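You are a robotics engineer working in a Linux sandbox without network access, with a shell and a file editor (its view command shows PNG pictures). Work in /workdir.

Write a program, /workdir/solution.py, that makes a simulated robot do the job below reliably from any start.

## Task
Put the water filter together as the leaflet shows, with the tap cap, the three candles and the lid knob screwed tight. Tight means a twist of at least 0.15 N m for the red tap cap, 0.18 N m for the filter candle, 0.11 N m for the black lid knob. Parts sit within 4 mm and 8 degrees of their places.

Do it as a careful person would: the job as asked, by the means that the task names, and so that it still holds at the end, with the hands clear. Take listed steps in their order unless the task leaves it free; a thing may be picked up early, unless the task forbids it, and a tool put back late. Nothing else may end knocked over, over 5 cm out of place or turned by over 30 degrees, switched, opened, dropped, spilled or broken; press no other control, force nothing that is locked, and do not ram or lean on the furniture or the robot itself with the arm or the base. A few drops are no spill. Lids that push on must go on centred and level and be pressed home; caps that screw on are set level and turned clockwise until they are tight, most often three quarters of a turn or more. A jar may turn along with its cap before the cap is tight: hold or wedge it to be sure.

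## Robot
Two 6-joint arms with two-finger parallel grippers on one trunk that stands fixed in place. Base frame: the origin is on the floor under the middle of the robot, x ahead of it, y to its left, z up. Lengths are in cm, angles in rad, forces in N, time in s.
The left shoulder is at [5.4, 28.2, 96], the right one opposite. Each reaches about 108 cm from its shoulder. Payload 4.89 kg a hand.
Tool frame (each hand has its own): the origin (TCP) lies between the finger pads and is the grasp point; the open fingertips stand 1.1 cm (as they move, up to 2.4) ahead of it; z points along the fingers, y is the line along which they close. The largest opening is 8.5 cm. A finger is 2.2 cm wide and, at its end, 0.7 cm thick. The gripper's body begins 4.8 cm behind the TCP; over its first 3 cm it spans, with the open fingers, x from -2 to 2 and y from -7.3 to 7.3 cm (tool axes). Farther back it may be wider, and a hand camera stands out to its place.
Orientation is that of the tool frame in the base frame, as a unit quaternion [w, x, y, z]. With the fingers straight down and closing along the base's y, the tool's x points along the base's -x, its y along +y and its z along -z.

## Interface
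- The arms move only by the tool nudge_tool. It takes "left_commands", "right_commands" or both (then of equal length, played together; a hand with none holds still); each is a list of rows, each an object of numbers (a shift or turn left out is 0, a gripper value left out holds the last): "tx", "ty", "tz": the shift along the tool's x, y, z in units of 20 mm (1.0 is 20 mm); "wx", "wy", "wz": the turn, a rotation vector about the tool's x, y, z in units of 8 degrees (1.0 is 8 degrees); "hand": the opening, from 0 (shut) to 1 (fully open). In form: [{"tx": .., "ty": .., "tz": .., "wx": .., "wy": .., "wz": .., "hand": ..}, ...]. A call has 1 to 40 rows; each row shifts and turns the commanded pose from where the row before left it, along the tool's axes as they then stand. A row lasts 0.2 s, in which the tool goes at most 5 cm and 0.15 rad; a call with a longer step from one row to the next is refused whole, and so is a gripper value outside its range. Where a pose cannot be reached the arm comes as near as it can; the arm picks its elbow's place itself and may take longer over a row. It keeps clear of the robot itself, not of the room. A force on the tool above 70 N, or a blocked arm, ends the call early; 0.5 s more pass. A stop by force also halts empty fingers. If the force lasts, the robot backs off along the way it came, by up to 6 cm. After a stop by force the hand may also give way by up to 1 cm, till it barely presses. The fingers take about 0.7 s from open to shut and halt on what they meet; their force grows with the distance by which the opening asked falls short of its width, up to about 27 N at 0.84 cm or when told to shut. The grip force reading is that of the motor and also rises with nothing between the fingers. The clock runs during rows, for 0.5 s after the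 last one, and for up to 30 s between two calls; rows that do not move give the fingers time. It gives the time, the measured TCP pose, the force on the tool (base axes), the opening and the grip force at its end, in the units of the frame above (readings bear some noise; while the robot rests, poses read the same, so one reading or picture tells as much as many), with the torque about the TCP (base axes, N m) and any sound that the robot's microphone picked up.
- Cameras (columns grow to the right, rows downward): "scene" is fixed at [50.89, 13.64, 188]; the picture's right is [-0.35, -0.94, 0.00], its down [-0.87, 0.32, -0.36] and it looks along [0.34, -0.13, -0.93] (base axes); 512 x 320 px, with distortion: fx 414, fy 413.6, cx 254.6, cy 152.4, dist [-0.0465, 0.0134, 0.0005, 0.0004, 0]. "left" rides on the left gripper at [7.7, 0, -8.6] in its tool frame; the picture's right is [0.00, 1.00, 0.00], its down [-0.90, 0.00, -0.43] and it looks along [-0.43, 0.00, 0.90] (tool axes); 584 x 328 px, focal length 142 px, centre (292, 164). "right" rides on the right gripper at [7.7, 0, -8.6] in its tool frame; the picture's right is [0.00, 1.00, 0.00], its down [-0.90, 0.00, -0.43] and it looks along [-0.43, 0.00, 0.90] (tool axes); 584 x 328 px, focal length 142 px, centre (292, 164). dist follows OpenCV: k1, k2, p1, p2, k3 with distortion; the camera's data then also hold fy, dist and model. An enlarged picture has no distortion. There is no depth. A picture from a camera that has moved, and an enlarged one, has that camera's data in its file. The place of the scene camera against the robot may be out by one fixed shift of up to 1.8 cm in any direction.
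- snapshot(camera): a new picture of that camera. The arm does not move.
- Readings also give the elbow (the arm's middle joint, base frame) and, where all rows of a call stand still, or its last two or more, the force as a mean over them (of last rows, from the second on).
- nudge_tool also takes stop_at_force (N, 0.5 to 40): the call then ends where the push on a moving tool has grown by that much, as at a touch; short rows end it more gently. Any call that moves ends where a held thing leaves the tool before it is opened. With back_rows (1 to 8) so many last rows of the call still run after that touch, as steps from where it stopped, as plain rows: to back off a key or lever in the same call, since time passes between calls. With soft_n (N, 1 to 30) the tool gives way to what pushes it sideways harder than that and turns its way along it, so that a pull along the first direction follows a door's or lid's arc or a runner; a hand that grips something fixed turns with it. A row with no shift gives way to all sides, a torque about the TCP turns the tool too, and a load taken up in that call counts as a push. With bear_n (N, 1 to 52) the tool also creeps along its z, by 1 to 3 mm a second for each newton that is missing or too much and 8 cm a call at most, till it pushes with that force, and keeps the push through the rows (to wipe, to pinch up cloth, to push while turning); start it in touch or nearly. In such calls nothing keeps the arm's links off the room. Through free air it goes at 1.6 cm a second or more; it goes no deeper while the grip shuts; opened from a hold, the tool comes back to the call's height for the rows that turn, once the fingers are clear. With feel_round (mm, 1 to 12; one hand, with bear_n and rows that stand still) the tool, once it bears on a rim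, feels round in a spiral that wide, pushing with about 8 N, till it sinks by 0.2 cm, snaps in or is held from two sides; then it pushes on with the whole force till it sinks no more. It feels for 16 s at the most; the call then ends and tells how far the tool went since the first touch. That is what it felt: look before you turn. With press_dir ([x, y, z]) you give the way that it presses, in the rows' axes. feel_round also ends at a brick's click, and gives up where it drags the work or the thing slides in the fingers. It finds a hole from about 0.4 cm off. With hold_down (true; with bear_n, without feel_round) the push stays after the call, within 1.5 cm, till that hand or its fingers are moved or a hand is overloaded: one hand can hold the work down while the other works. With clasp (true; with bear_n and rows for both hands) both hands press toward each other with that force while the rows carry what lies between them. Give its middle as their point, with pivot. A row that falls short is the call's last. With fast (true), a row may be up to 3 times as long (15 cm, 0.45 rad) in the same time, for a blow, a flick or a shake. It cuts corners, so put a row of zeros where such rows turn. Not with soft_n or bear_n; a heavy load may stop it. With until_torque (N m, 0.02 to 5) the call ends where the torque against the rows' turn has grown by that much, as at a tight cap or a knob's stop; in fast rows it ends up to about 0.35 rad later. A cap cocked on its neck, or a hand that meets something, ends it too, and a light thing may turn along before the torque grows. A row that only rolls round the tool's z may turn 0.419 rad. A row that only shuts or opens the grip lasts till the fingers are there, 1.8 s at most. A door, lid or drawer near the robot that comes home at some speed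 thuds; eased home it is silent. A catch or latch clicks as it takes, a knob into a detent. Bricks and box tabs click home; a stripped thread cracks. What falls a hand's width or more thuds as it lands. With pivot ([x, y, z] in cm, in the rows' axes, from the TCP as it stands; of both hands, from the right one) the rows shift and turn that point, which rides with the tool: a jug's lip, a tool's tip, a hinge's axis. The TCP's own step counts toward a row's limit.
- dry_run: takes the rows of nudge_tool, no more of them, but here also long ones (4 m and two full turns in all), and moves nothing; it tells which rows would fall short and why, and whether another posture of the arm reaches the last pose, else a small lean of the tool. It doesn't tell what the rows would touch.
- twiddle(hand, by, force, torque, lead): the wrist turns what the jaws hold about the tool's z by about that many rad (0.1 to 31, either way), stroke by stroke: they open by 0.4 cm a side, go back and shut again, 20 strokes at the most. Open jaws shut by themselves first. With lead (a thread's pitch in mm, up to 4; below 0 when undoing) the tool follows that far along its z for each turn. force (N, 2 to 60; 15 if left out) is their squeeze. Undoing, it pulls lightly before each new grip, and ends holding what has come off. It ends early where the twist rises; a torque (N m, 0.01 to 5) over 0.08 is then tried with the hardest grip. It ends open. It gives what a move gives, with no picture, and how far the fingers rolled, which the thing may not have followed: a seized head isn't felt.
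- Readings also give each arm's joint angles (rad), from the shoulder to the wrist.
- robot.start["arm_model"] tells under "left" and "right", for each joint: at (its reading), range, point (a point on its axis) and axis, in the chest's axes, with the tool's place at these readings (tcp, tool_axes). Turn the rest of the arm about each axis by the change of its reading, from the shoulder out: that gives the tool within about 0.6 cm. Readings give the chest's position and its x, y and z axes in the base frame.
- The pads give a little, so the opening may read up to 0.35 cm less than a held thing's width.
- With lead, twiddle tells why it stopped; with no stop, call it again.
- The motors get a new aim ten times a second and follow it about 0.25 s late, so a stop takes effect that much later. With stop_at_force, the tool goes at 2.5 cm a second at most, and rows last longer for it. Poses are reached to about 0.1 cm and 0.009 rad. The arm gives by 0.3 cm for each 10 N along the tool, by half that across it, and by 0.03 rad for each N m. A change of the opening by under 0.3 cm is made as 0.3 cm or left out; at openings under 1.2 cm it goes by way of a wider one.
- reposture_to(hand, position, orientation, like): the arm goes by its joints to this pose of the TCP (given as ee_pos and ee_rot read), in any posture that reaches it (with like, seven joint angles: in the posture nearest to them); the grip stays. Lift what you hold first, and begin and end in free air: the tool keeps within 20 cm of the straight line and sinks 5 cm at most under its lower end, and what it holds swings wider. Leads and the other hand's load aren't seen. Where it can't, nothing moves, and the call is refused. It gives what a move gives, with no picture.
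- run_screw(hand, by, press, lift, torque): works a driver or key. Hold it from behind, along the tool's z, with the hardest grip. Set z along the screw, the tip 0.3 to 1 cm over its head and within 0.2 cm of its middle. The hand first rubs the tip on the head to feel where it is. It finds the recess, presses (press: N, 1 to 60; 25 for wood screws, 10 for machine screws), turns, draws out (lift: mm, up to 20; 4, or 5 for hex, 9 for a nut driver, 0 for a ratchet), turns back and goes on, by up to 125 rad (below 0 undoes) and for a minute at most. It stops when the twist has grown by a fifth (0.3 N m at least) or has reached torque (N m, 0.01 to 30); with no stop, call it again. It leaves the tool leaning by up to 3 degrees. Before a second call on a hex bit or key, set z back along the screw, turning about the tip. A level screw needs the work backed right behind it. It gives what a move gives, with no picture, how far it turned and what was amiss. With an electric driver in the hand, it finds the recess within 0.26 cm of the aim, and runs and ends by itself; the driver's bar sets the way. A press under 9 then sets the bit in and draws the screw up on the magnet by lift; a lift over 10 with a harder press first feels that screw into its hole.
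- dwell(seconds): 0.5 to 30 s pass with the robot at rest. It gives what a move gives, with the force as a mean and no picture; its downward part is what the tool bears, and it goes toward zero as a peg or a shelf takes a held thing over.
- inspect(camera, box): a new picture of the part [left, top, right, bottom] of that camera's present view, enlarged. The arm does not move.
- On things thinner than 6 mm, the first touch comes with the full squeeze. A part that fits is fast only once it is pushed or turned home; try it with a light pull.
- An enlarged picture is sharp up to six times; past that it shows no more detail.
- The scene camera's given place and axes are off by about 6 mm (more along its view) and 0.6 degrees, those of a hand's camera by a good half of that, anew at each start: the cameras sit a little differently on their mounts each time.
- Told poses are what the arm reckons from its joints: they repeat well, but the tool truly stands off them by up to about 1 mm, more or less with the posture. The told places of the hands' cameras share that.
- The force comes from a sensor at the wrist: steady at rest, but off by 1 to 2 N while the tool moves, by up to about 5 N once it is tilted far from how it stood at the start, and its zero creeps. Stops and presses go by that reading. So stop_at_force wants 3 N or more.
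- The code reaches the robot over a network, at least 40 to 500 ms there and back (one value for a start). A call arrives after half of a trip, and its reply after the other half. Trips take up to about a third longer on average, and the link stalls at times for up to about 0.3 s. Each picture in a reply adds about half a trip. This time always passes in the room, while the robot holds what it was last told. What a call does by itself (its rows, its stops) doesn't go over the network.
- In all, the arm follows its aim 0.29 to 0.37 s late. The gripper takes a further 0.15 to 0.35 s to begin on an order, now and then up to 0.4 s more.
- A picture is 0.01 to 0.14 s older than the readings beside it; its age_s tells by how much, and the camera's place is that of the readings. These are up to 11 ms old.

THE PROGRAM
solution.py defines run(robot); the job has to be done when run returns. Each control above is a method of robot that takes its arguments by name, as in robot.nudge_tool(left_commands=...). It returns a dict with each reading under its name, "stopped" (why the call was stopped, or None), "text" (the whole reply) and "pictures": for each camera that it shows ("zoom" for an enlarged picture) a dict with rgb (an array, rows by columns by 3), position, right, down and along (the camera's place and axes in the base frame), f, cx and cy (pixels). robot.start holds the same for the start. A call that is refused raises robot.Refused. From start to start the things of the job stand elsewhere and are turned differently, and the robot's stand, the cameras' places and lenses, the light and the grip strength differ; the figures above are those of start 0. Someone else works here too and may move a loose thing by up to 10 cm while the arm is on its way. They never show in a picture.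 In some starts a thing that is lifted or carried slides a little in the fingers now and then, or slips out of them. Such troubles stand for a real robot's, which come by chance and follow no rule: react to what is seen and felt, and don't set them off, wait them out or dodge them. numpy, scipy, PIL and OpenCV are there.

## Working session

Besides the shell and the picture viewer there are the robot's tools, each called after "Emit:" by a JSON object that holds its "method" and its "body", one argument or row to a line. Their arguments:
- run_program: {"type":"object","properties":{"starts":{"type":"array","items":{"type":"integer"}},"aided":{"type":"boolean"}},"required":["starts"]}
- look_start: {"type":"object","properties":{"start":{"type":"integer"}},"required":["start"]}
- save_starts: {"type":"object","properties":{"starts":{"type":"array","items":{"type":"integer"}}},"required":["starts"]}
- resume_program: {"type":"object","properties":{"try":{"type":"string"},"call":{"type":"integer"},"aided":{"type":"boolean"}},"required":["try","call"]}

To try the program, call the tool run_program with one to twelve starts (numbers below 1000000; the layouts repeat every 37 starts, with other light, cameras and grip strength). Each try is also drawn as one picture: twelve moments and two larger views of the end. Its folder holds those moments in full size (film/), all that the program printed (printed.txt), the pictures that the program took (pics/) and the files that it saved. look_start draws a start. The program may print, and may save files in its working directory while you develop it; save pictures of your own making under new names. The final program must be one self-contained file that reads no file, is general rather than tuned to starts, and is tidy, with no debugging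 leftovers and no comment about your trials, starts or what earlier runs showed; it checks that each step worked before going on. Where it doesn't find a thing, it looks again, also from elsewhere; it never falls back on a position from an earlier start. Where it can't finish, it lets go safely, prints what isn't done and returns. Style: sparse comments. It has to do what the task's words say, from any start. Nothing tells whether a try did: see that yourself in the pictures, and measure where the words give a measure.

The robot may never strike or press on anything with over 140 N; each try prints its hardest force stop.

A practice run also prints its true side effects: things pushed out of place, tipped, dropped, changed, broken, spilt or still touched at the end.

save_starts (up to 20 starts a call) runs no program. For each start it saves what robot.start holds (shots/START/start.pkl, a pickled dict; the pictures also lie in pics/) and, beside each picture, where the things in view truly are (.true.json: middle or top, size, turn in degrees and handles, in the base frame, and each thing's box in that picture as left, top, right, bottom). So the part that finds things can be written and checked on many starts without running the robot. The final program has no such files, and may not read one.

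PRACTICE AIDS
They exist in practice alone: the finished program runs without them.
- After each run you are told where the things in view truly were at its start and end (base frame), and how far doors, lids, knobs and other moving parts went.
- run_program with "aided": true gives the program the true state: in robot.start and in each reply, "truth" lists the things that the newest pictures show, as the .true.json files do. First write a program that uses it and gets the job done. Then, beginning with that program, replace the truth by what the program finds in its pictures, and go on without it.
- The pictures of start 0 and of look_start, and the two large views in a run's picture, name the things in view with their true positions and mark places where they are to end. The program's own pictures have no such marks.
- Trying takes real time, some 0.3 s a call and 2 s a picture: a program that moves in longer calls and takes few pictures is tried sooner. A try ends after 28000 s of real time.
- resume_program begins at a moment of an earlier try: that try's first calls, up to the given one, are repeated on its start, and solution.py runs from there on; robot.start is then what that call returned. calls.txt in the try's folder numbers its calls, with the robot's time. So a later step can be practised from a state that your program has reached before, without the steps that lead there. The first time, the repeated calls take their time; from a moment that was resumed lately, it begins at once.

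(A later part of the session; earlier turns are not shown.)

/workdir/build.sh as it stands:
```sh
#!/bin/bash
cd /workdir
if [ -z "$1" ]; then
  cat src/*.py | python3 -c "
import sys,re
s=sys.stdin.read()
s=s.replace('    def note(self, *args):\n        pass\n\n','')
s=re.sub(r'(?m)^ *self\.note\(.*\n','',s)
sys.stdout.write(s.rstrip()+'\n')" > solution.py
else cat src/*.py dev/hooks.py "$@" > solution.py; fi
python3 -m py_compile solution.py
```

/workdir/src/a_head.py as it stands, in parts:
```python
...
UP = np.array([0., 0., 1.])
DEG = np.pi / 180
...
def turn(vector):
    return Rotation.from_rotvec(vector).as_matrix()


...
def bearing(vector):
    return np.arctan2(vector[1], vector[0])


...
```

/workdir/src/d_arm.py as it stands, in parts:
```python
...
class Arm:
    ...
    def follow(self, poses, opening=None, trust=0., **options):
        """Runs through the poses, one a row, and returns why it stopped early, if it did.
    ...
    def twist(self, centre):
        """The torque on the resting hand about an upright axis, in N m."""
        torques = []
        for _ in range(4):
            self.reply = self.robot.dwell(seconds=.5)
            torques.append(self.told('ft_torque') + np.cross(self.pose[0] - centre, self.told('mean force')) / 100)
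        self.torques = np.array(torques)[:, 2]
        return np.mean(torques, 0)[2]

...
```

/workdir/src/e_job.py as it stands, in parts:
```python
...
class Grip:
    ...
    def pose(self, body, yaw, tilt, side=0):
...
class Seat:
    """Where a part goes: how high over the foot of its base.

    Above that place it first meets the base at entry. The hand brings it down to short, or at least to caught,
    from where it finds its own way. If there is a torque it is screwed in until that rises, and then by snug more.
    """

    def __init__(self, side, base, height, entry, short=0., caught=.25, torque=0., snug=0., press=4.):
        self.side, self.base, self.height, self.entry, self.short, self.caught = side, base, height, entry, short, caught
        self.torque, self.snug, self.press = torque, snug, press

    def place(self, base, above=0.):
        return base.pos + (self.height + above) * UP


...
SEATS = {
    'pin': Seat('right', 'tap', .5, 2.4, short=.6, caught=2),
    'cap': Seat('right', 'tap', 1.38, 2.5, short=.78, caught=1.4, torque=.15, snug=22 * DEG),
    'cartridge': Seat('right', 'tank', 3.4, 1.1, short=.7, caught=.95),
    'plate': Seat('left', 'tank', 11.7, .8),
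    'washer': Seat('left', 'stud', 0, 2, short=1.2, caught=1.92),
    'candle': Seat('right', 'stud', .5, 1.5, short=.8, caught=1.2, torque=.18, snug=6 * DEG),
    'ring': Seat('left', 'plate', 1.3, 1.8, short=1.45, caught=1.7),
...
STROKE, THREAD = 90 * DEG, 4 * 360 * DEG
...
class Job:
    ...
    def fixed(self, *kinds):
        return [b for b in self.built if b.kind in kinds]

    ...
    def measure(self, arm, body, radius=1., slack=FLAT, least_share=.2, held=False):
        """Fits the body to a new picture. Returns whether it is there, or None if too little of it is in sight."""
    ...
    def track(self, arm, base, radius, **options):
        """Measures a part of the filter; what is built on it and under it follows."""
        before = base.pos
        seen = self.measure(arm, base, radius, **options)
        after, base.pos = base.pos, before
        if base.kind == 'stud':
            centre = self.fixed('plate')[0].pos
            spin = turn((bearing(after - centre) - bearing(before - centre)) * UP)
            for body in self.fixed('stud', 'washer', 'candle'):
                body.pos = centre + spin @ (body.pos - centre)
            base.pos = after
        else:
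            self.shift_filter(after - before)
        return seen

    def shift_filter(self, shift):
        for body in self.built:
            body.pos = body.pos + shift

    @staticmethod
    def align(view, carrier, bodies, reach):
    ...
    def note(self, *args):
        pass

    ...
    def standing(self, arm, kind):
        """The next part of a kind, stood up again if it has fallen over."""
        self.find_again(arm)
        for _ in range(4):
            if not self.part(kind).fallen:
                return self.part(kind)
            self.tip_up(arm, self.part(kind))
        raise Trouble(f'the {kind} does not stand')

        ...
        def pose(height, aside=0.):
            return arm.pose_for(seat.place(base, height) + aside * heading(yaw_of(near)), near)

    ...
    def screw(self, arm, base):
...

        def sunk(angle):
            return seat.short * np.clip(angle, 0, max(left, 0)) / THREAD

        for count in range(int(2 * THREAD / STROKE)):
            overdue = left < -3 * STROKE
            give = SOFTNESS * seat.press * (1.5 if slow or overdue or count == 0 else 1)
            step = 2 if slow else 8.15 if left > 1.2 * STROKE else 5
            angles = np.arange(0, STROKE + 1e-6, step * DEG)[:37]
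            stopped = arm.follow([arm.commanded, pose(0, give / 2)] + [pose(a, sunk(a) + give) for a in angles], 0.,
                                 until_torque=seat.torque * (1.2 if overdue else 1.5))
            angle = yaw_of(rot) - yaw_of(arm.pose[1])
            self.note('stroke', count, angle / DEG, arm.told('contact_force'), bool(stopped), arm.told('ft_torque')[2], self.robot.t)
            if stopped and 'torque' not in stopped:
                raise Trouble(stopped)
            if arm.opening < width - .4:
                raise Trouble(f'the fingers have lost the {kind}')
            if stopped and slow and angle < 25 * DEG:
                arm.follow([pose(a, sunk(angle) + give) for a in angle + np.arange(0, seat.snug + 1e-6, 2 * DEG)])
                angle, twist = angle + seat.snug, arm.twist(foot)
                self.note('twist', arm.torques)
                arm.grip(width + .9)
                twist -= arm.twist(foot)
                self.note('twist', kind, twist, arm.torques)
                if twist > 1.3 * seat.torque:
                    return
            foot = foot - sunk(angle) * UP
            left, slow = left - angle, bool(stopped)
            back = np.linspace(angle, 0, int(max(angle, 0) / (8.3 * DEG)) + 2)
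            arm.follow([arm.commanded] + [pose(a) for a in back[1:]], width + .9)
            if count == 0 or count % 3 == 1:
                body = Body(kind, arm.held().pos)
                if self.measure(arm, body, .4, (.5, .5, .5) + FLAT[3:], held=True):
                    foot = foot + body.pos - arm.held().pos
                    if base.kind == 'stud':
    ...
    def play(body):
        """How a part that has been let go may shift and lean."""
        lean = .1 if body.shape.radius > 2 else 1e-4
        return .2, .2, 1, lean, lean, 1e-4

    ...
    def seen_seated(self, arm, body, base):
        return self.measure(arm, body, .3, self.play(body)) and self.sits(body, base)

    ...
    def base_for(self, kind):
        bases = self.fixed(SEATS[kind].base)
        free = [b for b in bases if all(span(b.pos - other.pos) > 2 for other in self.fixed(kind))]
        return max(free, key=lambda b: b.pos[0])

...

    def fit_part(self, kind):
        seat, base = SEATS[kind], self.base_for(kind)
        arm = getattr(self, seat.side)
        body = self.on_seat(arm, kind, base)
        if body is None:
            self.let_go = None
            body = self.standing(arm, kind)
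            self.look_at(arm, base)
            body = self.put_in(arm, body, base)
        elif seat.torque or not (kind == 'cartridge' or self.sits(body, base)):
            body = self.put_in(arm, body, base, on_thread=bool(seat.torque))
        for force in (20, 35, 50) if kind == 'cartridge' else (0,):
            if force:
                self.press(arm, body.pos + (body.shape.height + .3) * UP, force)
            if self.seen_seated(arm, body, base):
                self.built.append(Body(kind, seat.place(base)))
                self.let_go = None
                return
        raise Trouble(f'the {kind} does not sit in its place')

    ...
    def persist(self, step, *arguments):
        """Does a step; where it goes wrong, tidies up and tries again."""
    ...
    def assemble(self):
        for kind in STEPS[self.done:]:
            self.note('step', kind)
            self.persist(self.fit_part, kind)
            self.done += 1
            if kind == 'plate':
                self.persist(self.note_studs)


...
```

```bash
cd /workdir && python3 - <<'E'
s=open('src/d_arm.py').read()
s=s.replace("""        for _ in range(4):
            self.reply = self.robot.dwell""","""        for _ in range(2):
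            self.reply = self.robot.dwell""")
s=s.replace("        self.torques = np.array(torques)[:, 2]\n","")
open('src/d_arm.py','w').write(s)
s=open('src/e_job.py').read()
s=s.replace("""            angles = np.arange(0, STROKE + 1e-6, step * DEG)[:37]
""","""            angles = np.arange(0, STROKE + 1e-6, step * DEG)[:37]
            idle = arm.twist(foot) if slow else 0
""")
old=s[s.index("            if stopped and slow and angle < 25 * DEG:"):s.index("            foot = foot - sunk(angle) * UP")]
new="""            for _ in range(3 if stopped and slow and angle < 25 * DEG else 0):
                arm.follow([pose(a, sunk(angle) + give) for a in angle + np.arange(0, seat.snug + 1e-6, 2 * DEG)])
                angle, twist = angle + seat.snug, arm.twist(foot) - idle
                self.note('twist', kind, twist, idle)
                if twist > 1.25 * seat.torque:
                    return
"""
s=s.replace(old,new)
s=s.replace("""                    if base.kind == 'stud':
                        centre = self.fixed('plate')[0].pos
                        foot = centre""","""                    if base.kind == 'stud':
                        self.turn_plate(base, foot)
                        centre = self.fixed('plate')[0].pos
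                        foot = centre""")
old=s[s.index("        if base.kind == 'stud':\n            centre = self.fixed('plate')[0].pos\n            spin"):s.index("    def shift_filter")]
new="""        if base.kind == 'stud':
            self.turn_plate(base, after)
            base.pos = after
        else:
            self.shift_filter(after - before)
        return seen

    def turn_plate(self, stud, place):
        \"\"\"Notes that the plate has turned, so that this stud lies toward a place.\"\"\"
        centre = self.fixed('plate')[0].pos
        spin = turn((bearing(place - centre) - bearing(stud.pos - centre)) * UP)
        for body in self.fixed('stud', 'washer', 'candle'):
            body.pos = centre + spin @ (body.pos - centre)

"""
s=s.replace(old,new)
s=s.replace("""    def fit_part(self, kind):
        seat, base = SEATS[kind], self.base_for(kind)
""","""    def fit_part(self, kind, base):
        seat = SEATS[kind]
""")
s=s.replace("self.persist(self.fit_part, kind)","self.persist(self.fit_part, kind, self.base_for(kind))")
s=s.replace("""            if self.seen_seated(arm, body, base):
                self.built""","""            if self.seen_seated(arm, body, base):
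                if kind == 'candle':
                    self.turn_plate(base, body.pos)
                self.built""")
s=s.replace("return self.measure(arm, body, .3, self.play(body)) and","return self.measure(arm, body, .6, self.play(body)) and")
s=s.replace("snug=6 * DEG","snug=8 * DEG")
s=s.replace("If there is a torque it is screwed in until that rises, and then by snug more.","If there is a torque it is screwed in until that rises, and then on in steps of snug.")
open('src/e_job.py','w').write(s)
E
grep -n "def screw" -A48 src/e_job.py; ./build.sh dev/full.py
```

```text
598:    def screw(self, arm, base):
599-        """Turns the held part clockwise, stroke by stroke, until it is tight. Ends with open fingers."""
600-        kind, seat = arm.load.kind, SEATS[arm.load.kind]
601-        rot, foot, width = arm.commanded[1], arm.held(arm.commanded).pos, arm.opening
602-        left = THREAD * np.clip((foot - seat.place(base))[2] / seat.short + .1, 0, 1)
603-        self.origin, slow = None, False
604-
605-        def pose(angle, depth=0.):
606-            return raised(turned((foot - rot @ arm.load.pos, rot), foot, -angle), -depth)
607-
608-        def sunk(angle):
609-            return seat.short * np.clip(angle, 0, max(left, 0)) / THREAD
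610-
611-        for count in range(int(2 * THREAD / STROKE)):
612-            overdue = left < -3 * STROKE
613-            give = SOFTNESS * seat.press * (1.5 if slow or overdue or count == 0 else 1)
614-            step = 2 if slow else 8.15 if left > 1.2 * STROKE else 5
615-            angles = np.arange(0, STROKE + 1e-6, step * DEG)[:37]
616-            idle = arm.twist(foot) if slow else 0
617-            stopped = arm.follow([arm.commanded, pose(0, give / 2)] + [pose(a, sunk(a) + give) for a in angles], 0.,
618-                                 until_torque=seat.torque * (1.2 if overdue else 1.5))
619-            angle = yaw_of(rot) - yaw_of(arm.pose[1])
620-            self.note('stroke', count, angle / DEG, arm.told('contact_force'), bool(stopped), arm.told('ft_torque')[2], self.robot.t)
621-            if stopped and 'torque' not in stopped:
622-                raise Trouble(stopped)
623-            if arm.opening < width - .4:
624-                raise Trouble(f'the fingers have lost the {kind}')
625-            for _ in range(3 if stopped and slow and angle < 25 * DEG else 0):
626-                arm.follow([pose(a, sunk(angle) + give) for a in angle + np.arange(0, seat.snug + 1e-6, 2 * DEG)])
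627-                angle, twist = angle + seat.snug, arm.twist(foot) - idle
628-                self.note('twist', kind, twist, idle)
629-                if twist > 1.25 * seat.torque:
630-                    return
631-            foot = foot - sunk(angle) * UP
632-            left, slow = left - angle, bool(stopped)
633-            back = np.linspace(angle, 0, int(max(angle, 0) / (8.3 * DEG)) + 2)
634-            arm.follow([arm.commanded] + [pose(a) for a in back[1:]], width + .9)
635-            if count == 0 or count % 3 == 1:
636-                body = Body(kind, arm.held().pos)
637-                if self.measure(arm, body, .4, (.5, .5, .5) + FLAT[3:], held=True):
638-                    foot = foot + body.pos - arm.held().pos
639-                    if base.kind == 'stud':
640-                        self.turn_plate(base, foot)
641-                        centre = self.fixed('plate')[0].pos
642-                        foot = centre + turn(np.clip(self.plate_turn(foot - centre), -.05, .05) * UP) @ (foot - centre)
643-                    arm.follow([pose(0)])
644-        raise Trouble(f'the {kind} does not get tight')
645-
646-    def press(self, arm, point, force):
```

```bash
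cd /workdir && sed -i 's/until it is tight. Ends with open fingers."""/until it is tight."""/' src/e_job.py && ./build.sh dev/full.py dev/drop.py
```

```text
(no output)
```

Emit:
{"method": "run_program", "body": {
  "starts": [0,2,3,4,5,6,7,8,9,10,12,15],
  "aided": true
}}

```text
start 0: the program ran to its end; ended at 861 s after 368 calls; force stops 0; side effects: none; picture: runs/042_start0/film.png
truly, at the start (base frame, cm): steel lower tank middle [85.5, -2.3, 80.2], turned -93.0 degrees; orange valve pin middle [68.8, -12.5, 75.7], turned -77.0 degrees; mineral cartridge middle [70.5, -31.2, 77.4], turned -113.0 degrees; candle plate middle [93.1, 17.5, 75.6], turned -85.0 degrees; black washer middle [105.7, 37.7, 75.5], turned -69.0 degrees; black washer middle [99.6, 35.4, 75.5], turned -69.0 degrees; black washer middle [93.5, 33.1, 75.5], turned -69.0 degrees; yellow sealing ring middle [73.3, 41.2, 74.4], turned -98.0 degrees; clear upper tank middle [75.5, -43.8, 79.0], turned -91.0 degrees; blue sieve middle [95.6, -20.2, 74.9], turned -90.0 degrees; steel lid middle [70.0, 17.1, 76.1], turned -87.0 degrees; red tap cap middle [66.9, -21.1, 75.5], turned -102.0 degrees; filter candle middle [73.8, -15.4, 77.6], turned -83.0 degrees; filter candle middle [82.9, -22.4, 77.6], turned -122.0 degrees; filter candle middle [75.5, -23.9, 77.6], turned -96.0 degrees; black lid knob middle [80.1, -32.7, 75.2], turned -90.0 degrees
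truly, at the end (base frame, cm): steel lower tank middle [85.3, -2.3, 80.2], turned -94.0 degrees; orange valve pin middle [75.9, -1.7, 80.3], turned -59.0 degrees; mineral cartridge middle [87.9, -2.4, 80.8], turned -73.0 degrees; candle plate middle [87.8, -2.3, 87.3], turned -85.0 degrees; black washer middle [85.5, 0.9, 87.2], turned -140.0 degrees; black washer middle [86.1, -6.0, 87.2], turned 179.0 degrees; black washer middle [91.8, -1.9, 87.2], turned -90.0 degrees; yellow sealing ring middle [73.3, 41.2, 74.4], turned -98.0 degrees; clear upper tank middle [75.5, -43.8, 79.0], turned -91.0 degrees; blue sieve middle [95.6, -20.2, 74.9], turned -90.0 degrees; steel lid middle [70.0, 17.1, 76.1], turned -87.0 degrees; red tap cap middle [75.9, -1.7, 81.0], turned -154.0 degrees; filter candle middle [88.7, -1.3, 88.8], turned -39.0 degrees; filter candle middle [82.9, -22.4, 77.6], turned -122.0 degrees; filter candle middle [75.5, -23.9, 77.6], turned -96.0 degrees; black lid knob middle [80.1, -32.7, 75.2], turned -90.0 degrees
DROP cap at [73.95 -6.08 83.58]
DROP plate at [87.67 -2.46 88.46]
DROP candle at [90.68 -2.94 91.84]
Setback: the fingers do not stand round the candle.
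Setback: the fingers do not stand round the candle.
Setback: the fingers do not stand round the candle.
Setback: the fingers do not stand round the candle.
Stopped: the fingers do not stand round the candle. Not done: candle, candle, candle, ring, upper tank, sieve, lid, knob.
real 871 cpu 107

start 2: the program ran to its end; ended at 1914 s after 786 calls; force stops 0; side effects: none; picture: runs/042_start2/film.png
truly, at the start (base frame, cm): steel lower tank middle [83.3, -3.4, 80.2], turned -90.0 degrees; orange valve pin middle [62.9, -4.2, 75.7], turned -56.0 degrees; mineral cartridge middle [64.8, -24.1, 77.4], turned -66.0 degrees; candle plate middle [93.7, 18.5, 75.6], turned -100.0 degrees; black washer middle [103.7, 36.8, 75.5], turned -76.0 degrees; black washer middle [97.3, 35.3, 75.5], turned -76.0 degrees; black washer middle [91.0, 33.8, 75.5], turned -76.0 degrees; yellow sealing ring middle [75.9, 41.9, 74.4], turned -109.0 degrees; clear upper tank middle [71.4, -42.5, 79.0], turned -102.0 degrees; blue sieve middle [94.6, -23.4, 74.9], turned -91.0 degrees; steel lid middle [71.9, 15.4, 76.1], turned -92.0 degrees; red tap cap middle [66.8, -16.8, 75.5], turned -78.0 degrees; filter candle middle [81.9, -15.3, 77.6], turned -80.0 degrees; filter candle middle [77.4, -22.1, 77.6], turned -119.0 degrees; filter candle middle [74.5, -28.4, 77.6], turned -105.0 degrees; black lid knob middle [94.0, -37.2, 75.2], turned -61.0 degrees
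truly, at the end (base frame, cm): steel lower tank middle [83.0, -3.5, 80.2], turned -89.0 degrees; orange valve pin middle [73.7, -3.7, 80.3], turned -56.0 degrees; mineral cartridge middle [85.5, -3.4, 80.8], turned -27.0 degrees; candle plate middle [85.7, -3.4, 87.3], turned -91.0 degrees; black washer middle [83.8, 0.0, 87.2], turned -148.0 degrees; black washer middle [83.5, -6.8, 87.2], turned 165.0 degrees; black washer middle [89.6, -3.5, 87.2], turned 26.0 degrees; yellow sealing ring middle [85.6, -3.4, 87.4], turned 149.0 degrees; clear upper tank middle [85.6, -3.5, 92.9], turned -103.0 degrees; blue sieve middle [85.6, -3.6, 97.4], turned -78.0 degrees; steel lid middle [85.5, -3.5, 99.7], turned -112.0 degrees; red tap cap middle [73.6, -3.8, 81.0], turned -79.0 degrees; filter candle middle [83.6, -6.9, 91.1], turned -92.0 degrees; filter candle middle [83.7, 0.1, 91.1], turned -55.0 degrees; filter candle middle [89.7, -3.5, 91.1], turned -90.0 degrees; black lid knob middle [85.5, -3.5, 101.7], turned 81.0 degrees
Setback: the cartridge is not where it was.
DROP washer at [89.57  1.93 90.67]
DROP candle at [ 78.46 -18.07  83.22]
DROP upper tank at [ 73.73 -35.79  80.99]
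DROP knob at [ 90.66 -23.4   91.9 ]
The filter is put together.
real 2508 cpu 110

start 3: the program ran to its end; ended at 2339 s after 916 calls; force stops 0; side effects: none; picture: runs/042_start3/film.png
truly, at the start (base frame, cm): steel lower tank middle [82.1, -3.1, 80.2], turned -94.0 degrees; orange valve pin middle [72.3, -14.8, 75.7], turned -70.0 degrees; mineral cartridge middle [71.7, -26.9, 77.4], turned -105.0 degrees; candle plate middle [89.9, 18.6, 75.6], turned -85.0 degrees; black washer middle [109.6, 34.5, 75.5], turned -82.0 degrees; black washer middle [103.1, 33.5, 75.5], turned -82.0 degrees; black washer middle [96.7, 32.6, 75.5], turned -82.0 degrees; yellow sealing ring middle [74.6, 39.7, 74.4], turned -81.0 degrees; clear upper tank middle [83.0, -48.2, 79.0], turned -78.0 degrees; blue sieve middle [91.9, -21.6, 74.9], turned -92.0 degrees; steel lid middle [69.7, 17.9, 76.1], turned -90.0 degrees; red tap cap middle [62.7, -10.4, 75.5], turned -95.0 degrees; filter candle middle [80.0, -16.4, 77.6], turned -74.0 degrees; filter candle middle [80.2, -24.1, 77.6], turned -76.0 degrees; filter candle middle [83.7, -33.5, 77.6], turned -107.0 degrees; black lid knob middle [94.2, -35.2, 75.2], turned -80.0 degrees
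truly, at the end (base frame, cm): steel lower tank middle [88.3, -0.6, 80.2], turned -96.0 degrees; orange valve pin middle [79.0, 0.4, 80.3], turned -59.0 degrees; mineral cartridge middle [90.9, -0.8, 80.8], turned -179.0 degrees; candle plate middle [90.7, -0.9, 87.3], turned -102.0 degrees; black washer middle [89.5, 3.0, 87.2], turned -161.0 degrees; black washer middle [88.0, -3.8, 87.2], turned 122.0 degrees; black washer middle [94.6, -1.8, 87.2], turned -102.0 degrees; yellow sealing ring middle [74.6, 39.7, 74.4], turned -81.0 degrees; clear upper tank middle [83.0, -48.2, 79.0], turned -78.0 degrees; blue sieve middle [92.3, -21.5, 74.9], turned -94.0 degrees; steel lid middle [69.7, 17.9, 76.1], turned -90.0 degrees; red tap cap middle [79.0, 0.4, 81.0], turned -117.0 degrees; filter candle middle [94.6, -1.7, 91.1], turned -28.0 degrees; filter candle middle [89.4, 2.9, 91.1], turned -38.0 degrees; filter candle middle [89.7, -20.7, 77.0], turned -96.0 degrees; black lid knob middle [94.2, -35.2, 75.2], turned -80.0 degrees
DROP cartridge at [ 78.69 -17.58  84.62]
DROP plate at [90.11 15.78 88.03]
DROP washer at [97.84 18.76 84.97]
DROP candle at [ 86.02 -17.29  86.19]
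Setback: the candle is not where it was.
Setback: cannot find the candle.
Setback: cannot find the candle.
Setback: cannot find the candle.
Stopped: cannot find the candle. Not done: candle, ring, upper tank, sieve, lid, knob.
real 2793 cpu 678

start 4: the program ran to its end; ended at 3103 s after 1089 calls; force stops 0; side effects: wf candle2 on the floor; picture: runs/042_start4/film.png
truly, at the start (base frame, cm): steel lower tank middle [83.3, -3.4, 80.2], turned -94.0 degrees; orange valve pin middle [67.2, -1.9, 75.7], turned -61.0 degrees; mineral cartridge middle [74.0, -26.0, 77.4], turned -97.0 degrees; candle plate middle [93.4, 17.9, 75.6], turned -109.0 degrees; black washer middle [96.7, 39.3, 75.5], turned -66.0 degrees; black washer middle [90.8, 36.6, 75.5], turned -66.0 degrees; black washer middle [84.8, 33.9, 75.5], turned -66.0 degrees; yellow sealing ring middle [70.3, 36.8, 74.4], turned -89.0 degrees; clear upper tank middle [75.9, -42.0, 79.0], turned -85.0 degrees; blue sieve middle [95.1, -23.0, 74.9], turned -86.0 degrees; steel lid middle [69.7, 15.8, 76.1], turned -92.0 degrees; red tap cap middle [64.4, -17.7, 75.5], turned -115.0 degrees; filter candle middle [82.8, -17.3, 77.6], turned -80.0 degrees; filter candle middle [75.3, -16.8, 77.6], turned -86.0 degrees; filter candle middle [81.0, -24.9, 77.6], turned -118.0 degrees; black lid knob middle [95.4, -40.0, 75.2], turned -123.0 degrees
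truly, at the end (base frame, cm): steel lower tank middle [83.0, -3.5, 80.2], turned -96.0 degrees; orange valve pin middle [73.6, -2.4, 80.3], turned -64.0 degrees; mineral cartridge middle [85.6, -3.7, 80.8], turned -83.0 degrees; candle plate middle [85.3, -3.8, 87.3], turned -103.0 degrees; black washer middle [84.2, 0.1, 87.2], turned -166.0 degrees; black washer middle [82.6, -6.8, 87.2], turned 130.0 degrees; black washer middle [89.3, -4.7, 87.2], turned -105.0 degrees; yellow sealing ring middle [70.3, 36.8, 74.4], turned -89.0 degrees; clear upper tank middle [75.9, -42.0, 79.0], turned -85.0 degrees; blue sieve middle [95.1, -23.0, 74.9], turned -86.0 degrees; steel lid middle [69.7, 15.8, 76.1], turned -92.0 degrees; red tap cap middle [73.6, -2.5, 81.0], turned -109.0 degrees; filter candle middle [84.2, 0.0, 91.1], turned -65.0 degrees; filter candle middle [89.2, -4.7, 91.1], turned -46.0 degrees; filter candle middle [65.0, -29.2, 1.8], turned 139.0 degrees; black lid knob middle [95.4, -40.0, 75.2], turned -123.0 degrees
DROP washer at [87.13 13.46 87.49]
DROP candle at [ 77.75 -14.55  83.8 ]
DROP candle at [ 82.68 -12.24  90.45]
Setback: cannot find the candle.
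Setback: cannot find the candle.
Setback: cannot find the candle.
Setback: cannot find the candle.
Setback: cannot find the candle.
Stopped: cannot find the candle. Not done: candle, ring, upper tank, sieve, lid, knob.
real 3536 cpu 939

start 5: the program ran to its end; ended at 1614 s after 796 calls; force stops 0; side effects: none; picture: runs/042_start5/film.png
truly, at the start (base frame, cm): steel lower tank middle [83.9, -3.6, 80.2], turned -92.0 degrees; orange valve pin middle [67.8, -7.7, 75.7], turned -109.0 degrees; mineral cartridge middle [69.6, -26.3, 77.4], turned -93.0 degrees; candle plate middle [97.9, 16.6, 75.6], turned -101.0 degrees; black washer middle [100.3, 36.8, 75.5], turned -81.0 degrees; black washer middle [93.9, 35.8, 75.5], turned -81.0 degrees; black washer middle [87.4, 34.8, 75.5], turned -81.0 degrees; yellow sealing ring middle [72.7, 39.3, 74.4], turned -107.0 degrees; clear upper tank middle [72.2, -41.3, 79.0], turned -86.0 degrees; blue sieve middle [94.8, -21.5, 74.9], turned -90.0 degrees; steel lid middle [78.2, 16.3, 76.1], turned -93.0 degrees; red tap cap middle [68.2, -16.6, 75.5], turned -107.0 degrees; filter candle middle [74.0, -16.0, 77.6], turned -89.0 degrees; filter candle middle [82.0, -17.4, 77.6], turned -85.0 degrees; filter candle middle [77.2, -25.4, 77.6], turned -72.0 degrees; black lid knob middle [91.1, -40.2, 75.2], turned -89.0 degrees
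truly, at the end (base frame, cm): steel lower tank middle [83.7, -3.9, 80.2], turned -94.0 degrees; orange valve pin middle [74.3, -3.2, 80.3], turned -113.0 degrees; mineral cartridge middle [86.2, -4.0, 80.8], turned -69.0 degrees; candle plate middle [86.3, -4.1, 87.3], turned -94.0 degrees; black washer middle [84.5, -0.4, 87.2], turned -144.0 degrees; black washer middle [84.0, -7.4, 87.2], turned -25.0 degrees; black washer middle [90.3, -4.4, 87.2], turned -104.0 degrees; yellow sealing ring middle [86.2, -4.1, 87.4], turned 149.0 degrees; clear upper tank middle [86.3, -4.2, 92.9], turned -94.0 degrees; blue sieve middle [86.3, -4.3, 97.4], turned -83.0 degrees; steel lid middle [86.3, -4.3, 99.7], turned -104.0 degrees; red tap cap middle [74.3, -3.1, 81.0], turned -92.0 degrees; filter candle middle [90.3, -4.3, 91.1], turned -50.0 degrees; filter candle middle [84.1, -7.4, 91.1], turned -92.0 degrees; filter candle middle [84.6, -0.5, 91.1], turned -21.0 degrees; black lid knob middle [86.3, -4.3, 101.7], turned -126.0 degrees
Setback: the fingers do not stand round the cartridge.
DROP cartridge at [ 72.89 -12.54  85.34]
DROP plate at [95.75 12.86 83.08]
DROP washer at [90.25 18.21 84.71]
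DROP ring at [75.47 33.53 80.24]
DROP knob at [ 89.38 -27.34  89.63]
The filter is put together.
real 2280 cpu 97

start 6: the program ran to its end; ended at 572 s after 290 calls; force stops 0; side effects: none; picture: runs/042_start6/film.png
truly, at the start (base frame, cm): steel lower tank middle [82.4, -3.2, 80.2], turned -88.0 degrees; orange valve pin middle [74.5, -18.1, 75.7], turned -119.0 degrees; mineral cartridge middle [65.0, -27.4, 77.4], turned -92.0 degrees; candle plate middle [91.1, 17.5, 75.6], turned -95.0 degrees; black washer middle [97.3, 32.4, 75.5], turned -88.0 degrees; black washer middle [90.8, 32.2, 75.5], turned -88.0 degrees; black washer middle [84.3, 31.9, 75.5], turned -88.0 degrees; yellow sealing ring middle [70.8, 38.7, 74.4], turned -85.0 degrees; clear upper tank middle [70.6, -44.2, 79.0], turned -71.0 degrees; blue sieve middle [96.7, -23.6, 74.9], turned -88.0 degrees; steel lid middle [70.9, 15.5, 76.1], turned -87.0 degrees; red tap cap middle [62.5, -13.3, 75.5], turned -80.0 degrees; filter candle middle [82.6, -15.0, 77.6], turned -93.0 degrees; filter candle middle [74.8, -25.3, 77.6], turned -93.0 degrees; filter candle middle [81.5, -30.7, 77.6], turned -80.0 degrees; black lid knob middle [94.3, -39.0, 75.2], turned -62.0 degrees
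truly, at the end (base frame, cm): steel lower tank middle [82.3, -3.3, 80.2], turned -88.0 degrees; orange valve pin middle [72.8, -3.6, 80.3], turned -141.0 degrees; mineral cartridge middle [84.9, -3.2, 80.8], turned -75.0 degrees; candle plate middle [84.7, -3.3, 87.3], turned -85.0 degrees; black washer middle [97.3, 32.4, 75.5], turned -88.0 degrees; black washer middle [90.8, 32.2, 75.5], turned -88.0 degrees; black washer middle [88.7, -2.9, 87.2], turned 61.0 degrees; yellow sealing ring middle [70.8, 38.7, 74.4], turned -85.0 degrees; clear upper tank middle [70.6, -44.2, 79.0], turned -71.0 degrees; blue sieve middle [96.7, -23.6, 74.9], turned -88.0 degrees; steel lid middle [70.9, 15.5, 76.1], turned -87.0 degrees; red tap cap middle [72.9, -3.5, 81.0], turned -82.0 degrees; filter candle middle [82.6, -15.0, 77.6], turned -93.0 degrees; filter candle middle [74.8, -25.3, 77.6], turned -93.0 degrees; filter candle middle [81.5, -30.7, 77.6], turned -80.0 degrees; black lid knob middle [94.3, -39.0, 75.2], turned -62.0 degrees
DROP washer at [86.08 16.97 85.01]
Setback: the fingers did not close on the washer.
Setback: the fingers did not close on the washer.
Setback: the fingers did not close on the washer.
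Setback: stopped in row 8 (left hand): the held thing left the tool; the commanded pose is now the measured one.
Stopped: stopped in row 8 (left hand): the held thing left the tool; the commanded pose is now the measured one. Not done: washer, washer, washer, candle, candle, candle, ring, upper tank, sieve, lid, knob.
real 621 cpu 60

start 7: the program ran to its end; ended at 229 s after 100 calls; force stops 0; side effects: none; picture: runs/042_start7/film.png
truly, at the start (base frame, cm): steel lower tank middle [85.3, -3.0, 80.2], turned -96.0 degrees; orange valve pin middle [71.7, -14.5, 75.7], turned -98.0 degrees; mineral cartridge middle [65.2, -26.4, 77.4], turned -124.0 degrees; candle plate middle [94.6, 17.8, 75.6], turned -98.0 degrees; black washer middle [107.7, 32.2, 75.5], turned -105.0 degrees; black washer middle [101.4, 33.9, 75.5], turned -105.0 degrees; black washer middle [95.1, 35.5, 75.5], turned -105.0 degrees; yellow sealing ring middle [74.5, 38.6, 74.4], turned -109.0 degrees; clear upper tank middle [81.4, -48.5, 79.0], turned -98.0 degrees; blue sieve middle [96.5, -24.3, 74.9], turned -92.0 degrees; steel lid middle [69.6, 17.6, 76.1], turned -89.0 degrees; red tap cap middle [70.8, -5.9, 75.5], turned -90.0 degrees; filter candle middle [77.6, -15.9, 77.6], turned -88.0 degrees; filter candle middle [73.5, -25.2, 77.6], turned -82.0 degrees; filter candle middle [82.1, -32.4, 77.6], turned -88.0 degrees; black lid knob middle [87.9, -36.0, 75.2], turned -67.0 degrees
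truly, at the end (base frame, cm): steel lower tank middle [85.3, -3.0, 80.2], turned -96.0 degrees; orange valve pin middle [76.0, -10.6, 74.6], turned 12.0 degrees; mineral cartridge middle [65.2, -26.4, 77.4], turned -124.0 degrees; candle plate middle [94.6, 17.8, 75.6], turned -98.0 degrees; black washer middle [107.7, 32.2, 75.5], turned -105.0 degrees; black washer middle [101.4, 33.9, 75.5], turned -105.0 degrees; black washer middle [95.1, 35.5, 75.5], turned -105.0 degrees; yellow sealing ring middle [74.5, 38.6, 74.4], turned -109.0 degrees; clear upper tank middle [81.4, -48.5, 79.0], turned -98.0 degrees; blue sieve middle [96.5, -24.3, 74.9], turned -92.0 degrees; steel lid middle [69.6, 17.6, 76.1], turned -89.0 degrees; red tap cap middle [70.8, -5.9, 75.5], turned -90.0 degrees; filter candle middle [77.6, -15.9, 77.6], turned -88.0 degrees; filter candle middle [73.5, -25.2, 77.6], turned -82.0 degrees; filter candle middle [82.1, -32.4, 77.6], turned -88.0 degrees; black lid knob middle [87.9, -36.0, 75.2], turned -67.0 degrees
DROP pin at [75.65 -2.43 82.94]
Setback: the hand met something on its way down.
Setback: the hand met something on its way down.
Setback: the hand met something on its way down.
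Setback: the hand met something on its way down.
Stopped: the hand met something on its way down. Not done: pin, cap, cartridge, plate, washer, washer, washer, candle, candle, candle, ring, upper tank, sieve, lid, knob.
real 238 cpu 43

start 8: the program ran to its end; ended at 1050 s after 514 calls; force stops 0; side effects: none; picture: runs/042_start8/film.png
truly, at the start (base frame, cm): steel lower tank middle [86.2, -3.3, 80.2], turned -88.0 degrees; orange valve pin middle [71.0, 0.1, 75.7], turned -70.0 degrees; mineral cartridge middle [68.1, -24.0, 77.4], turned -89.0 degrees; candle plate middle [100.0, 17.1, 75.6], turned -64.0 degrees; black washer middle [99.9, 33.8, 75.5], turned -90.0 degrees; black washer middle [93.4, 33.7, 75.5], turned -90.0 degrees; black washer middle [86.9, 33.7, 75.5], turned -90.0 degrees; yellow sealing ring middle [73.8, 38.3, 74.4], turned -94.0 degrees; clear upper tank middle [77.2, -42.4, 79.0], turned -84.0 degrees; blue sieve middle [93.6, -22.2, 74.9], turned -96.0 degrees; steel lid middle [78.2, 15.6, 76.1], turned -100.0 degrees; red tap cap middle [69.8, -16.2, 75.5], turned -118.0 degrees; filter candle middle [68.3, -4.7, 77.6], turned -102.0 degrees; filter candle middle [80.3, -17.7, 77.6], turned -85.0 degrees; filter candle middle [72.3, -30.3, 77.6], turned -94.0 degrees; black lid knob middle [90.7, -36.2, 75.2], turned -123.0 degrees
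truly, at the end (base frame, cm): steel lower tank middle [86.0, -3.4, 80.2], turned -90.0 degrees; orange valve pin middle [76.6, -3.4, 80.3], turned -88.0 degrees; mineral cartridge middle [88.6, -3.4, 80.8], turned -78.0 degrees; candle plate middle [88.4, -3.3, 87.3], turned -92.0 degrees; black washer middle [86.5, 0.2, 87.2], turned -154.0 degrees; black washer middle [86.3, -6.7, 87.2], turned -48.0 degrees; black washer middle [92.4, -3.4, 87.2], turned -100.0 degrees; yellow sealing ring middle [73.8, 38.3, 74.4], turned -94.0 degrees; clear upper tank middle [77.2, -42.4, 79.0], turned -84.0 degrees; blue sieve middle [93.6, -22.2, 74.9], turned -96.0 degrees; steel lid middle [78.2, 15.6, 76.1], turned -100.0 degrees; red tap cap middle [76.6, -3.5, 81.0], turned -61.0 degrees; filter candle middle [92.4, -3.4, 91.1], turned -69.0 degrees; filter candle middle [80.7, -18.9, 77.6], turned -86.0 degrees; filter candle middle [76.1, -19.0, 75.8], turned 4.0 degrees; black lid knob middle [90.7, -36.2, 75.2], turned -123.0 degrees
DROP cartridge at [ 74.57 -17.37  82.08]
DROP plate at [95.19  8.32 88.16]
DROP washer at [90.27 13.16 87.39]
DROP washer at [96.95 26.17 80.58]
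Setback: the fingers do not stand round the washer.
Setback: stopped in row 11 (left hand): the held thing left the tool; the commanded pose is now the measured one.
DROP candle at [ 76.87 -20.63  83.21]
Setback: the fingers do not stand round the candle.
Setback: the fingers do not stand round the candle.
Setback: the fingers do not stand round the candle.
Setback: the fingers do not stand round the candle.
Stopped: the fingers do not stand round the candle. Not done: candle, candle, ring, upper tank, sieve, lid, knob.
real 1288 cpu 134

start 9: the program ran to its end; ended at 2094 s after 877 calls; force stops 0; side effects: none; picture: runs/042_start9/film.png
truly, at the start (base frame, cm): steel lower tank middle [83.6, -3.1, 80.2], turned -86.0 degrees; orange valve pin middle [66.9, -9.8, 75.7], turned -65.0 degrees; mineral cartridge middle [68.6, -30.2, 77.4], turned -61.0 degrees; candle plate middle [91.9, 20.2, 75.6], turned -93.0 degrees; black washer middle [104.7, 35.1, 75.5], turned -90.0 degrees; black washer middle [98.2, 35.0, 75.5], turned -90.0 degrees; black washer middle [91.7, 35.0, 75.5], turned -90.0 degrees; yellow sealing ring middle [74.4, 40.2, 74.4], turned -93.0 degrees; clear upper tank middle [76.7, -44.3, 79.0], turned -84.0 degrees; blue sieve middle [97.0, -24.5, 74.9], turned -89.0 degrees; steel lid middle [69.6, 17.0, 76.1], turned -88.0 degrees; red tap cap middle [75.1, -16.4, 75.5], turned -52.0 degrees; filter candle middle [81.9, -16.6, 77.6], turned -70.0 degrees; filter candle middle [76.1, -24.1, 77.6], turned -82.0 degrees; filter candle middle [83.4, -29.6, 77.6], turned -92.0 degrees; black lid knob middle [91.2, -38.1, 75.2], turned -104.0 degrees
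truly, at the end (base frame, cm): steel lower tank middle [83.5, -3.3, 80.2], turned -89.0 degrees; orange valve pin middle [74.1, -3.5, 80.3], turned -61.0 degrees; mineral cartridge middle [86.0, -3.2, 80.8], turned -30.0 degrees; candle plate middle [85.9, -3.3, 87.3], turned -92.0 degrees; black washer middle [83.9, 0.2, 87.2], turned -152.0 degrees; black washer middle [83.8, -6.7, 87.2], turned 174.0 degrees; black washer middle [89.9, -3.4, 87.2], turned -18.0 degrees; yellow sealing ring middle [85.8, -3.3, 87.4], turned -69.0 degrees; clear upper tank middle [85.8, -3.3, 92.9], turned -114.0 degrees; blue sieve middle [85.7, -3.2, 97.4], turned -75.0 degrees; steel lid middle [85.8, -3.2, 99.7], turned -108.0 degrees; red tap cap middle [74.1, -3.5, 81.0], turned -32.0 degrees; filter candle middle [83.8, -6.7, 91.1], turned -89.0 degrees; filter candle middle [89.9, -3.4, 91.1], turned -37.0 degrees; filter candle middle [84.0, 0.2, 91.1], turned -42.0 degrees; black lid knob middle [85.8, -3.2, 101.7], turned 86.0 degrees
DROP cartridge at [ 79.86 -12.5   87.93]
DROP washer at [90.8  14.   86.87]
Setback: stopped in row 11 (left hand): the held thing left the tool; the commanded pose is now the measured one.
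DROP candle at [ 82.47 -13.94  87.2 ]
DROP ring at [81.37 20.62 89.58]
Setback: the ring does not go into its seat.
DROP upper tank at [ 82.17 -19.33  94.09]
DROP knob at [ 89.46 -26.63  88.6 ]
The filter is put together.
real 2768 cpu 117

start 10: the program ran to its end; ended at 1157 s after 455 calls; force stops 0; side effects: none; picture: runs/042_start10/film.png
truly, at the start (base frame, cm): steel lower tank middle [81.4, -2.0, 80.2], turned -93.0 degrees; orange valve pin middle [62.9, -9.2, 75.7], turned -91.0 degrees; mineral cartridge middle [65.6, -22.1, 77.4], turned -62.0 degrees; candle plate middle [92.4, 18.1, 75.6], turned -109.0 degrees; black washer middle [97.9, 36.3, 75.5], turned -77.0 degrees; black washer middle [91.6, 34.8, 75.5], turned -77.0 degrees; black washer middle [85.2, 33.3, 75.5], turned -77.0 degrees; yellow sealing ring middle [71.7, 40.9, 74.4], turned -89.0 degrees; clear upper tank middle [71.3, -45.4, 79.0], turned -106.0 degrees; blue sieve middle [95.3, -24.2, 74.9], turned -91.0 degrees; steel lid middle [69.7, 17.0, 76.1], turned -99.0 degrees; red tap cap middle [65.4, -3.9, 75.5], turned -67.0 degrees; filter candle middle [75.8, -15.8, 77.6], turned -109.0 degrees; filter candle middle [79.2, -23.7, 77.6], turned -114.0 degrees; filter candle middle [72.6, -21.8, 77.6], turned -91.0 degrees; black lid knob middle [87.2, -39.7, 75.2], turned -86.0 degrees
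truly, at the end (base frame, cm): steel lower tank middle [81.3, -2.0, 80.2], turned -92.0 degrees; orange valve pin middle [71.9, -1.6, 80.3], turned -86.0 degrees; mineral cartridge middle [83.7, -6.4, 80.3], turned -55.0 degrees; candle plate middle [92.4, 18.1, 75.6], turned -109.0 degrees; black washer middle [97.9, 36.3, 75.5], turned -77.0 degrees; black washer middle [91.6, 34.8, 75.5], turned -77.0 degrees; black washer middle [85.2, 33.3, 75.5], turned -77.0 degrees; yellow sealing ring middle [71.7, 40.9, 74.4], turned -89.0 degrees; clear upper tank middle [71.3, -45.4, 79.0], turned -106.0 degrees; blue sieve middle [95.3, -24.2, 74.9], turned -91.0 degrees; steel lid middle [69.7, 17.0, 76.1], turned -99.0 degrees; red tap cap middle [71.9, -1.7, 81.0], turned -107.0 degrees; filter candle middle [75.8, -15.8, 77.6], turned -109.0 degrees; filter candle middle [79.2, -23.7, 77.6], turned -114.0 degrees; filter candle middle [72.6, -21.8, 77.6], turned -91.0 degrees; black lid knob middle [87.2, -39.7, 75.2], turned -86.0 degrees
DROP cartridge at [82.89 -3.3  87.95]
Setback: cannot find the cartridge.
Setback: cannot find the cartridge.
Setback: cannot find the cartridge.
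Setback: cannot find the cartridge.
Stopped: cannot find the cartridge. Not done: cartridge, plate, washer, washer, washer, candle, candle, candle, ring, upper tank, sieve, lid, knob.
real 1287 cpu 337

start 12: the program ran to its end; ended at 864 s after 398 calls; force stops 0; side effects: none; picture: runs/042_start12/film.png
truly, at the start (base frame, cm): steel lower tank middle [83.2, -3.1, 80.2], turned -96.0 degrees; orange valve pin middle [66.3, 1.3, 75.7], turned -83.0 degrees; mineral cartridge middle [71.1, -27.5, 77.4], turned -106.0 degrees; candle plate middle [93.4, 19.0, 75.6], turned -82.0 degrees; black washer middle [100.0, 34.3, 75.5], turned -105.0 degrees; black washer middle [93.7, 36.0, 75.5], turned -105.0 degrees; black washer middle [87.4, 37.7, 75.5], turned -105.0 degrees; yellow sealing ring middle [73.6, 39.7, 74.4], turned -92.0 degrees; clear upper tank middle [69.8, -42.3, 79.0], turned -104.0 degrees; blue sieve middle [95.8, -23.6, 74.9], turned -98.0 degrees; steel lid middle [70.6, 15.8, 76.1], turned -90.0 degrees; red tap cap middle [68.7, -16.4, 75.5], turned -96.0 degrees; filter candle middle [77.3, -16.7, 77.6], turned -100.0 degrees; filter candle middle [78.0, -23.3, 77.6], turned -86.0 degrees; filter candle middle [82.5, -31.1, 77.6], turned -83.0 degrees; black lid knob middle [83.2, -40.7, 75.2], turned -104.0 degrees
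truly, at the end (base frame, cm): steel lower tank middle [82.9, -3.0, 80.2], turned -98.0 degrees; orange valve pin middle [73.7, -1.7, 80.3], turned 112.0 degrees; mineral cartridge middle [85.4, -3.4, 80.8], turned -129.0 degrees; candle plate middle [85.5, -3.3, 87.3], turned -91.0 degrees; black washer middle [83.4, -6.7, 87.2], turned 176.0 degrees; black washer middle [83.5, 0.2, 87.2], turned -149.0 degrees; black washer middle [89.4, -3.3, 87.2], turned -90.0 degrees; yellow sealing ring middle [73.6, 39.7, 74.4], turned -92.0 degrees; clear upper tank middle [69.8, -42.3, 79.0], turned -104.0 degrees; blue sieve middle [95.8, -23.6, 74.9], turned -98.0 degrees; steel lid middle [70.6, 15.8, 76.1], turned -90.0 degrees; red tap cap middle [73.6, -1.6, 81.0], turned -133.0 degrees; filter candle middle [74.6, -10.0, 75.8], turned -142.0 degrees; filter candle middle [78.0, -23.3, 77.6], turned -86.0 degrees; filter candle middle [82.5, -31.1, 77.6], turned -83.0 degrees; black lid knob middle [83.2, -40.7, 75.2], turned -104.0 degrees
DROP pin at [71.5  -1.11 82.56]
DROP plate at [91.4  13.95 85.56]
DROP candle at [ 79.35 -14.4   85.63]
Setback: the hand met something on its way down.
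Setback: the hand met something on its way down.
Setback: the hand met something on its way down.
Setback: the hand met something on its way down.
Stopped: the hand met something on its way down. Not done: candle, candle, candle, ring, upper tank, sieve, lid, knob.
real 892 cpu 105

start 15: the program ran to its end; ended at 3108 s after 1325 calls; force stops 0; side effects: none; picture: runs/042_start15/film.png
truly, at the start (base frame, cm): steel lower tank middle [83.0, -2.6, 80.2], turned -87.0 degrees; orange valve pin middle [69.8, -3.3, 75.7], turned -99.0 degrees; mineral cartridge middle [65.9, -22.5, 77.4], turned -54.0 degrees; candle plate middle [95.2, 18.0, 75.6], turned -82.0 degrees; black washer middle [100.6, 38.9, 75.5], turned -71.0 degrees; black washer middle [94.5, 36.7, 75.5], turned -71.0 degrees; black washer middle [88.3, 34.5, 75.5], turned -71.0 degrees; yellow sealing ring middle [71.6, 36.9, 74.4], turned -104.0 degrees; clear upper tank middle [77.5, -46.0, 79.0], turned -103.0 degrees; blue sieve middle [94.0, -23.6, 74.9], turned -86.0 degrees; steel lid middle [76.1, 17.5, 76.1], turned -86.0 degrees; red tap cap middle [81.0, -27.9, 75.5], turned -109.0 degrees; filter candle middle [74.1, -17.3, 77.6], turned -108.0 degrees; filter candle middle [81.8, -21.3, 77.6], turned -67.0 degrees; filter candle middle [75.2, -27.4, 77.6], turned -103.0 degrees; black lid knob middle [93.9, -40.4, 75.2], turned -78.0 degrees
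truly, at the end (base frame, cm): steel lower tank middle [82.8, -2.7, 80.2], turned -88.0 degrees; orange valve pin middle [73.4, -3.0, 80.3], turned -85.0 degrees; mineral cartridge middle [85.4, -2.6, 80.8], turned -42.0 degrees; candle plate middle [85.3, -2.7, 87.3], turned -92.0 degrees; black washer middle [83.5, 0.7, 87.2], turned -150.0 degrees; black washer middle [83.2, -6.1, 87.2], turned -50.0 degrees; black washer middle [89.3, -2.9, 87.2], turned -90.0 degrees; yellow sealing ring middle [85.3, -2.8, 87.4], turned -176.0 degrees; clear upper tank middle [85.4, -2.9, 92.9], turned -104.0 degrees; blue sieve middle [85.5, -3.0, 97.4], turned -71.0 degrees; steel lid middle [70.8, 20.8, 76.0], turned 135.0 degrees; red tap cap middle [73.4, -3.0, 81.0], turned 153.0 degrees; filter candle middle [89.3, -2.9, 91.1], turned -66.0 degrees; filter candle middle [83.5, 0.8, 91.1], turned -14.0 degrees; filter candle middle [83.2, -6.1, 91.1], turned -45.0 degrees; black lid knob middle [85.4, -2.9, 99.4], turned -110.0 degrees
DROP washer at [90.32 19.59 84.87]
Setback: the fingers do not stand round the washer.
DROP candle at [ 77.54 -20.86  83.65]
DROP ring at [82.23 12.55 95.56]
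Setback: the fingers did not close on the ring.
Setback: the fingers did not close on the ring.
DROP upper tank at [ 78.8  -38.8   80.63]
DROP sieve at [ 90.4  -14.88  99.41]
DROP lid at [ 83.13   2.03 100.07]
Setback: the fingers have lost the knob.
Setback: the fingers have lost the knob.
Setback: the fingers have lost the knob.
Setback: the knob is not where it was.
Setback: the fingers have lost the knob.
Stopped: the fingers have lost the knob. Not done: knob.
real 3367 cpu 573
```

```bash
cd /workdir; for s in 0 2 3 4 5 6 8 9 10 12 15; do echo -n "$s: "; grep -h -E " twist" runs/042_start$s/log.txt | awk '{printf "%s %s | ", $3, $4}'; echo; done; for s in 7 12; do echo "--- $s"; grep -n -A14 DROP runs/042_start$s/log.txt | tail -15 | cut -c1-200; done
```

```text
0: cap 0.24 | 
2: cap 0.23 | candle 0.24 | candle 0.28 | candle 0.27 | knob 0.22 | 
3: cap 0.28 | candle 0.19 | candle 0.41 | candle 0.26 | 
4: cap 0.30 | candle 0.34 | candle 0.21 | candle 0.16 | candle 0.29 | 
5: cap 0.31 | candle 0.27 | candle 0.31 | candle 0.24 | knob 0.35 | 
6: cap 0.31 | 
8: cap 0.09 | cap 0.20 | candle 0.36 | 
9: cap 0.24 | candle 0.39 | candle 0.34 | candle 0.37 | knob 0.21 | 
10: cap 0.12 | cap 0.41 | 
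12: cap 0.13 | cap 0.26 | 
15: cap 0.11 | cap 0.23 | candle 0.32 | candle 0.25 | candle 0.29 | 
--- 7
46:>> DROP pin at [75.65 -2.43 82.94]
47->> Setback: dropped.
48-50 onseat pin [74.83 -2.47 79.04] lean 0.0 0.11 1.00 [-1.09 -0.41  0.44]
49-53 around cartridge 0.95 1.00
50-53 around lid 0.93 0.43
51-53 around cap 0.88 1.00
52-53 around candle 0.55 1.00
53-53 around ring 0.00 0.00
54-53 around candle 0.79 1.00
55-53 around upper tank 0.73 1.00
56-53 around candle 0.76 1.00
57-53 around knob 0.71 0.89
58-53 around plate 0.90 0.48
59-53 around washer 0.00 0.00
60-53 around sieve 0.92 0.51
--- 12
259:>> DROP candle at [ 79.35 -14.4   85.63]
260->> Setback: dropped.
261-347 around upper tank 0.63 1.00
262-347 around lid 0.85 0.58
263-347 around ring 0.00 0.00
264-347 around candle 0.81 1.00
265-347 around candle 0.75 1.00
266-347 around knob 0.74 1.00
267-347 around sieve 0.93 0.58
268-347 sightings candle [(0.79, array([ 74.4 , -10.15,  75.8 ]), 90), (0.77, array([ 82.21, -31.26,  77.6 ]), 0), (0.75, array([ 74.41, -10.15,  75.8 ]), 90), (0.74, array([ 77.69, -23.45,  77.6 ]), 
269-351 examine candle [ 76.85 -12.88  75.8 ] lean 90.0 0.77 [ 74.63 -10.05  75.8 ] [0.15 0.07 0.04 0.08 0.08 0.04 0.15 0.77 0.61 0.11 0.05 0.07 0.06 0.05 0.04 0.07 0.23 0.2  0.07 0.1 ]
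270-351 examine2 candle [ 76.85 -12.88  75.8 ] lean 90.0
271-351 EX candle True [ 74.63 -10.05  75.8 ] lean 90 truth [74.6, -10.0, 75.8] tilt 90
272-351 tip candle [ 74.63 -10.05  75.8 ] 90.00 -51.81 17.50 False 118.12
273-354 around candle 0.68 0.56
```

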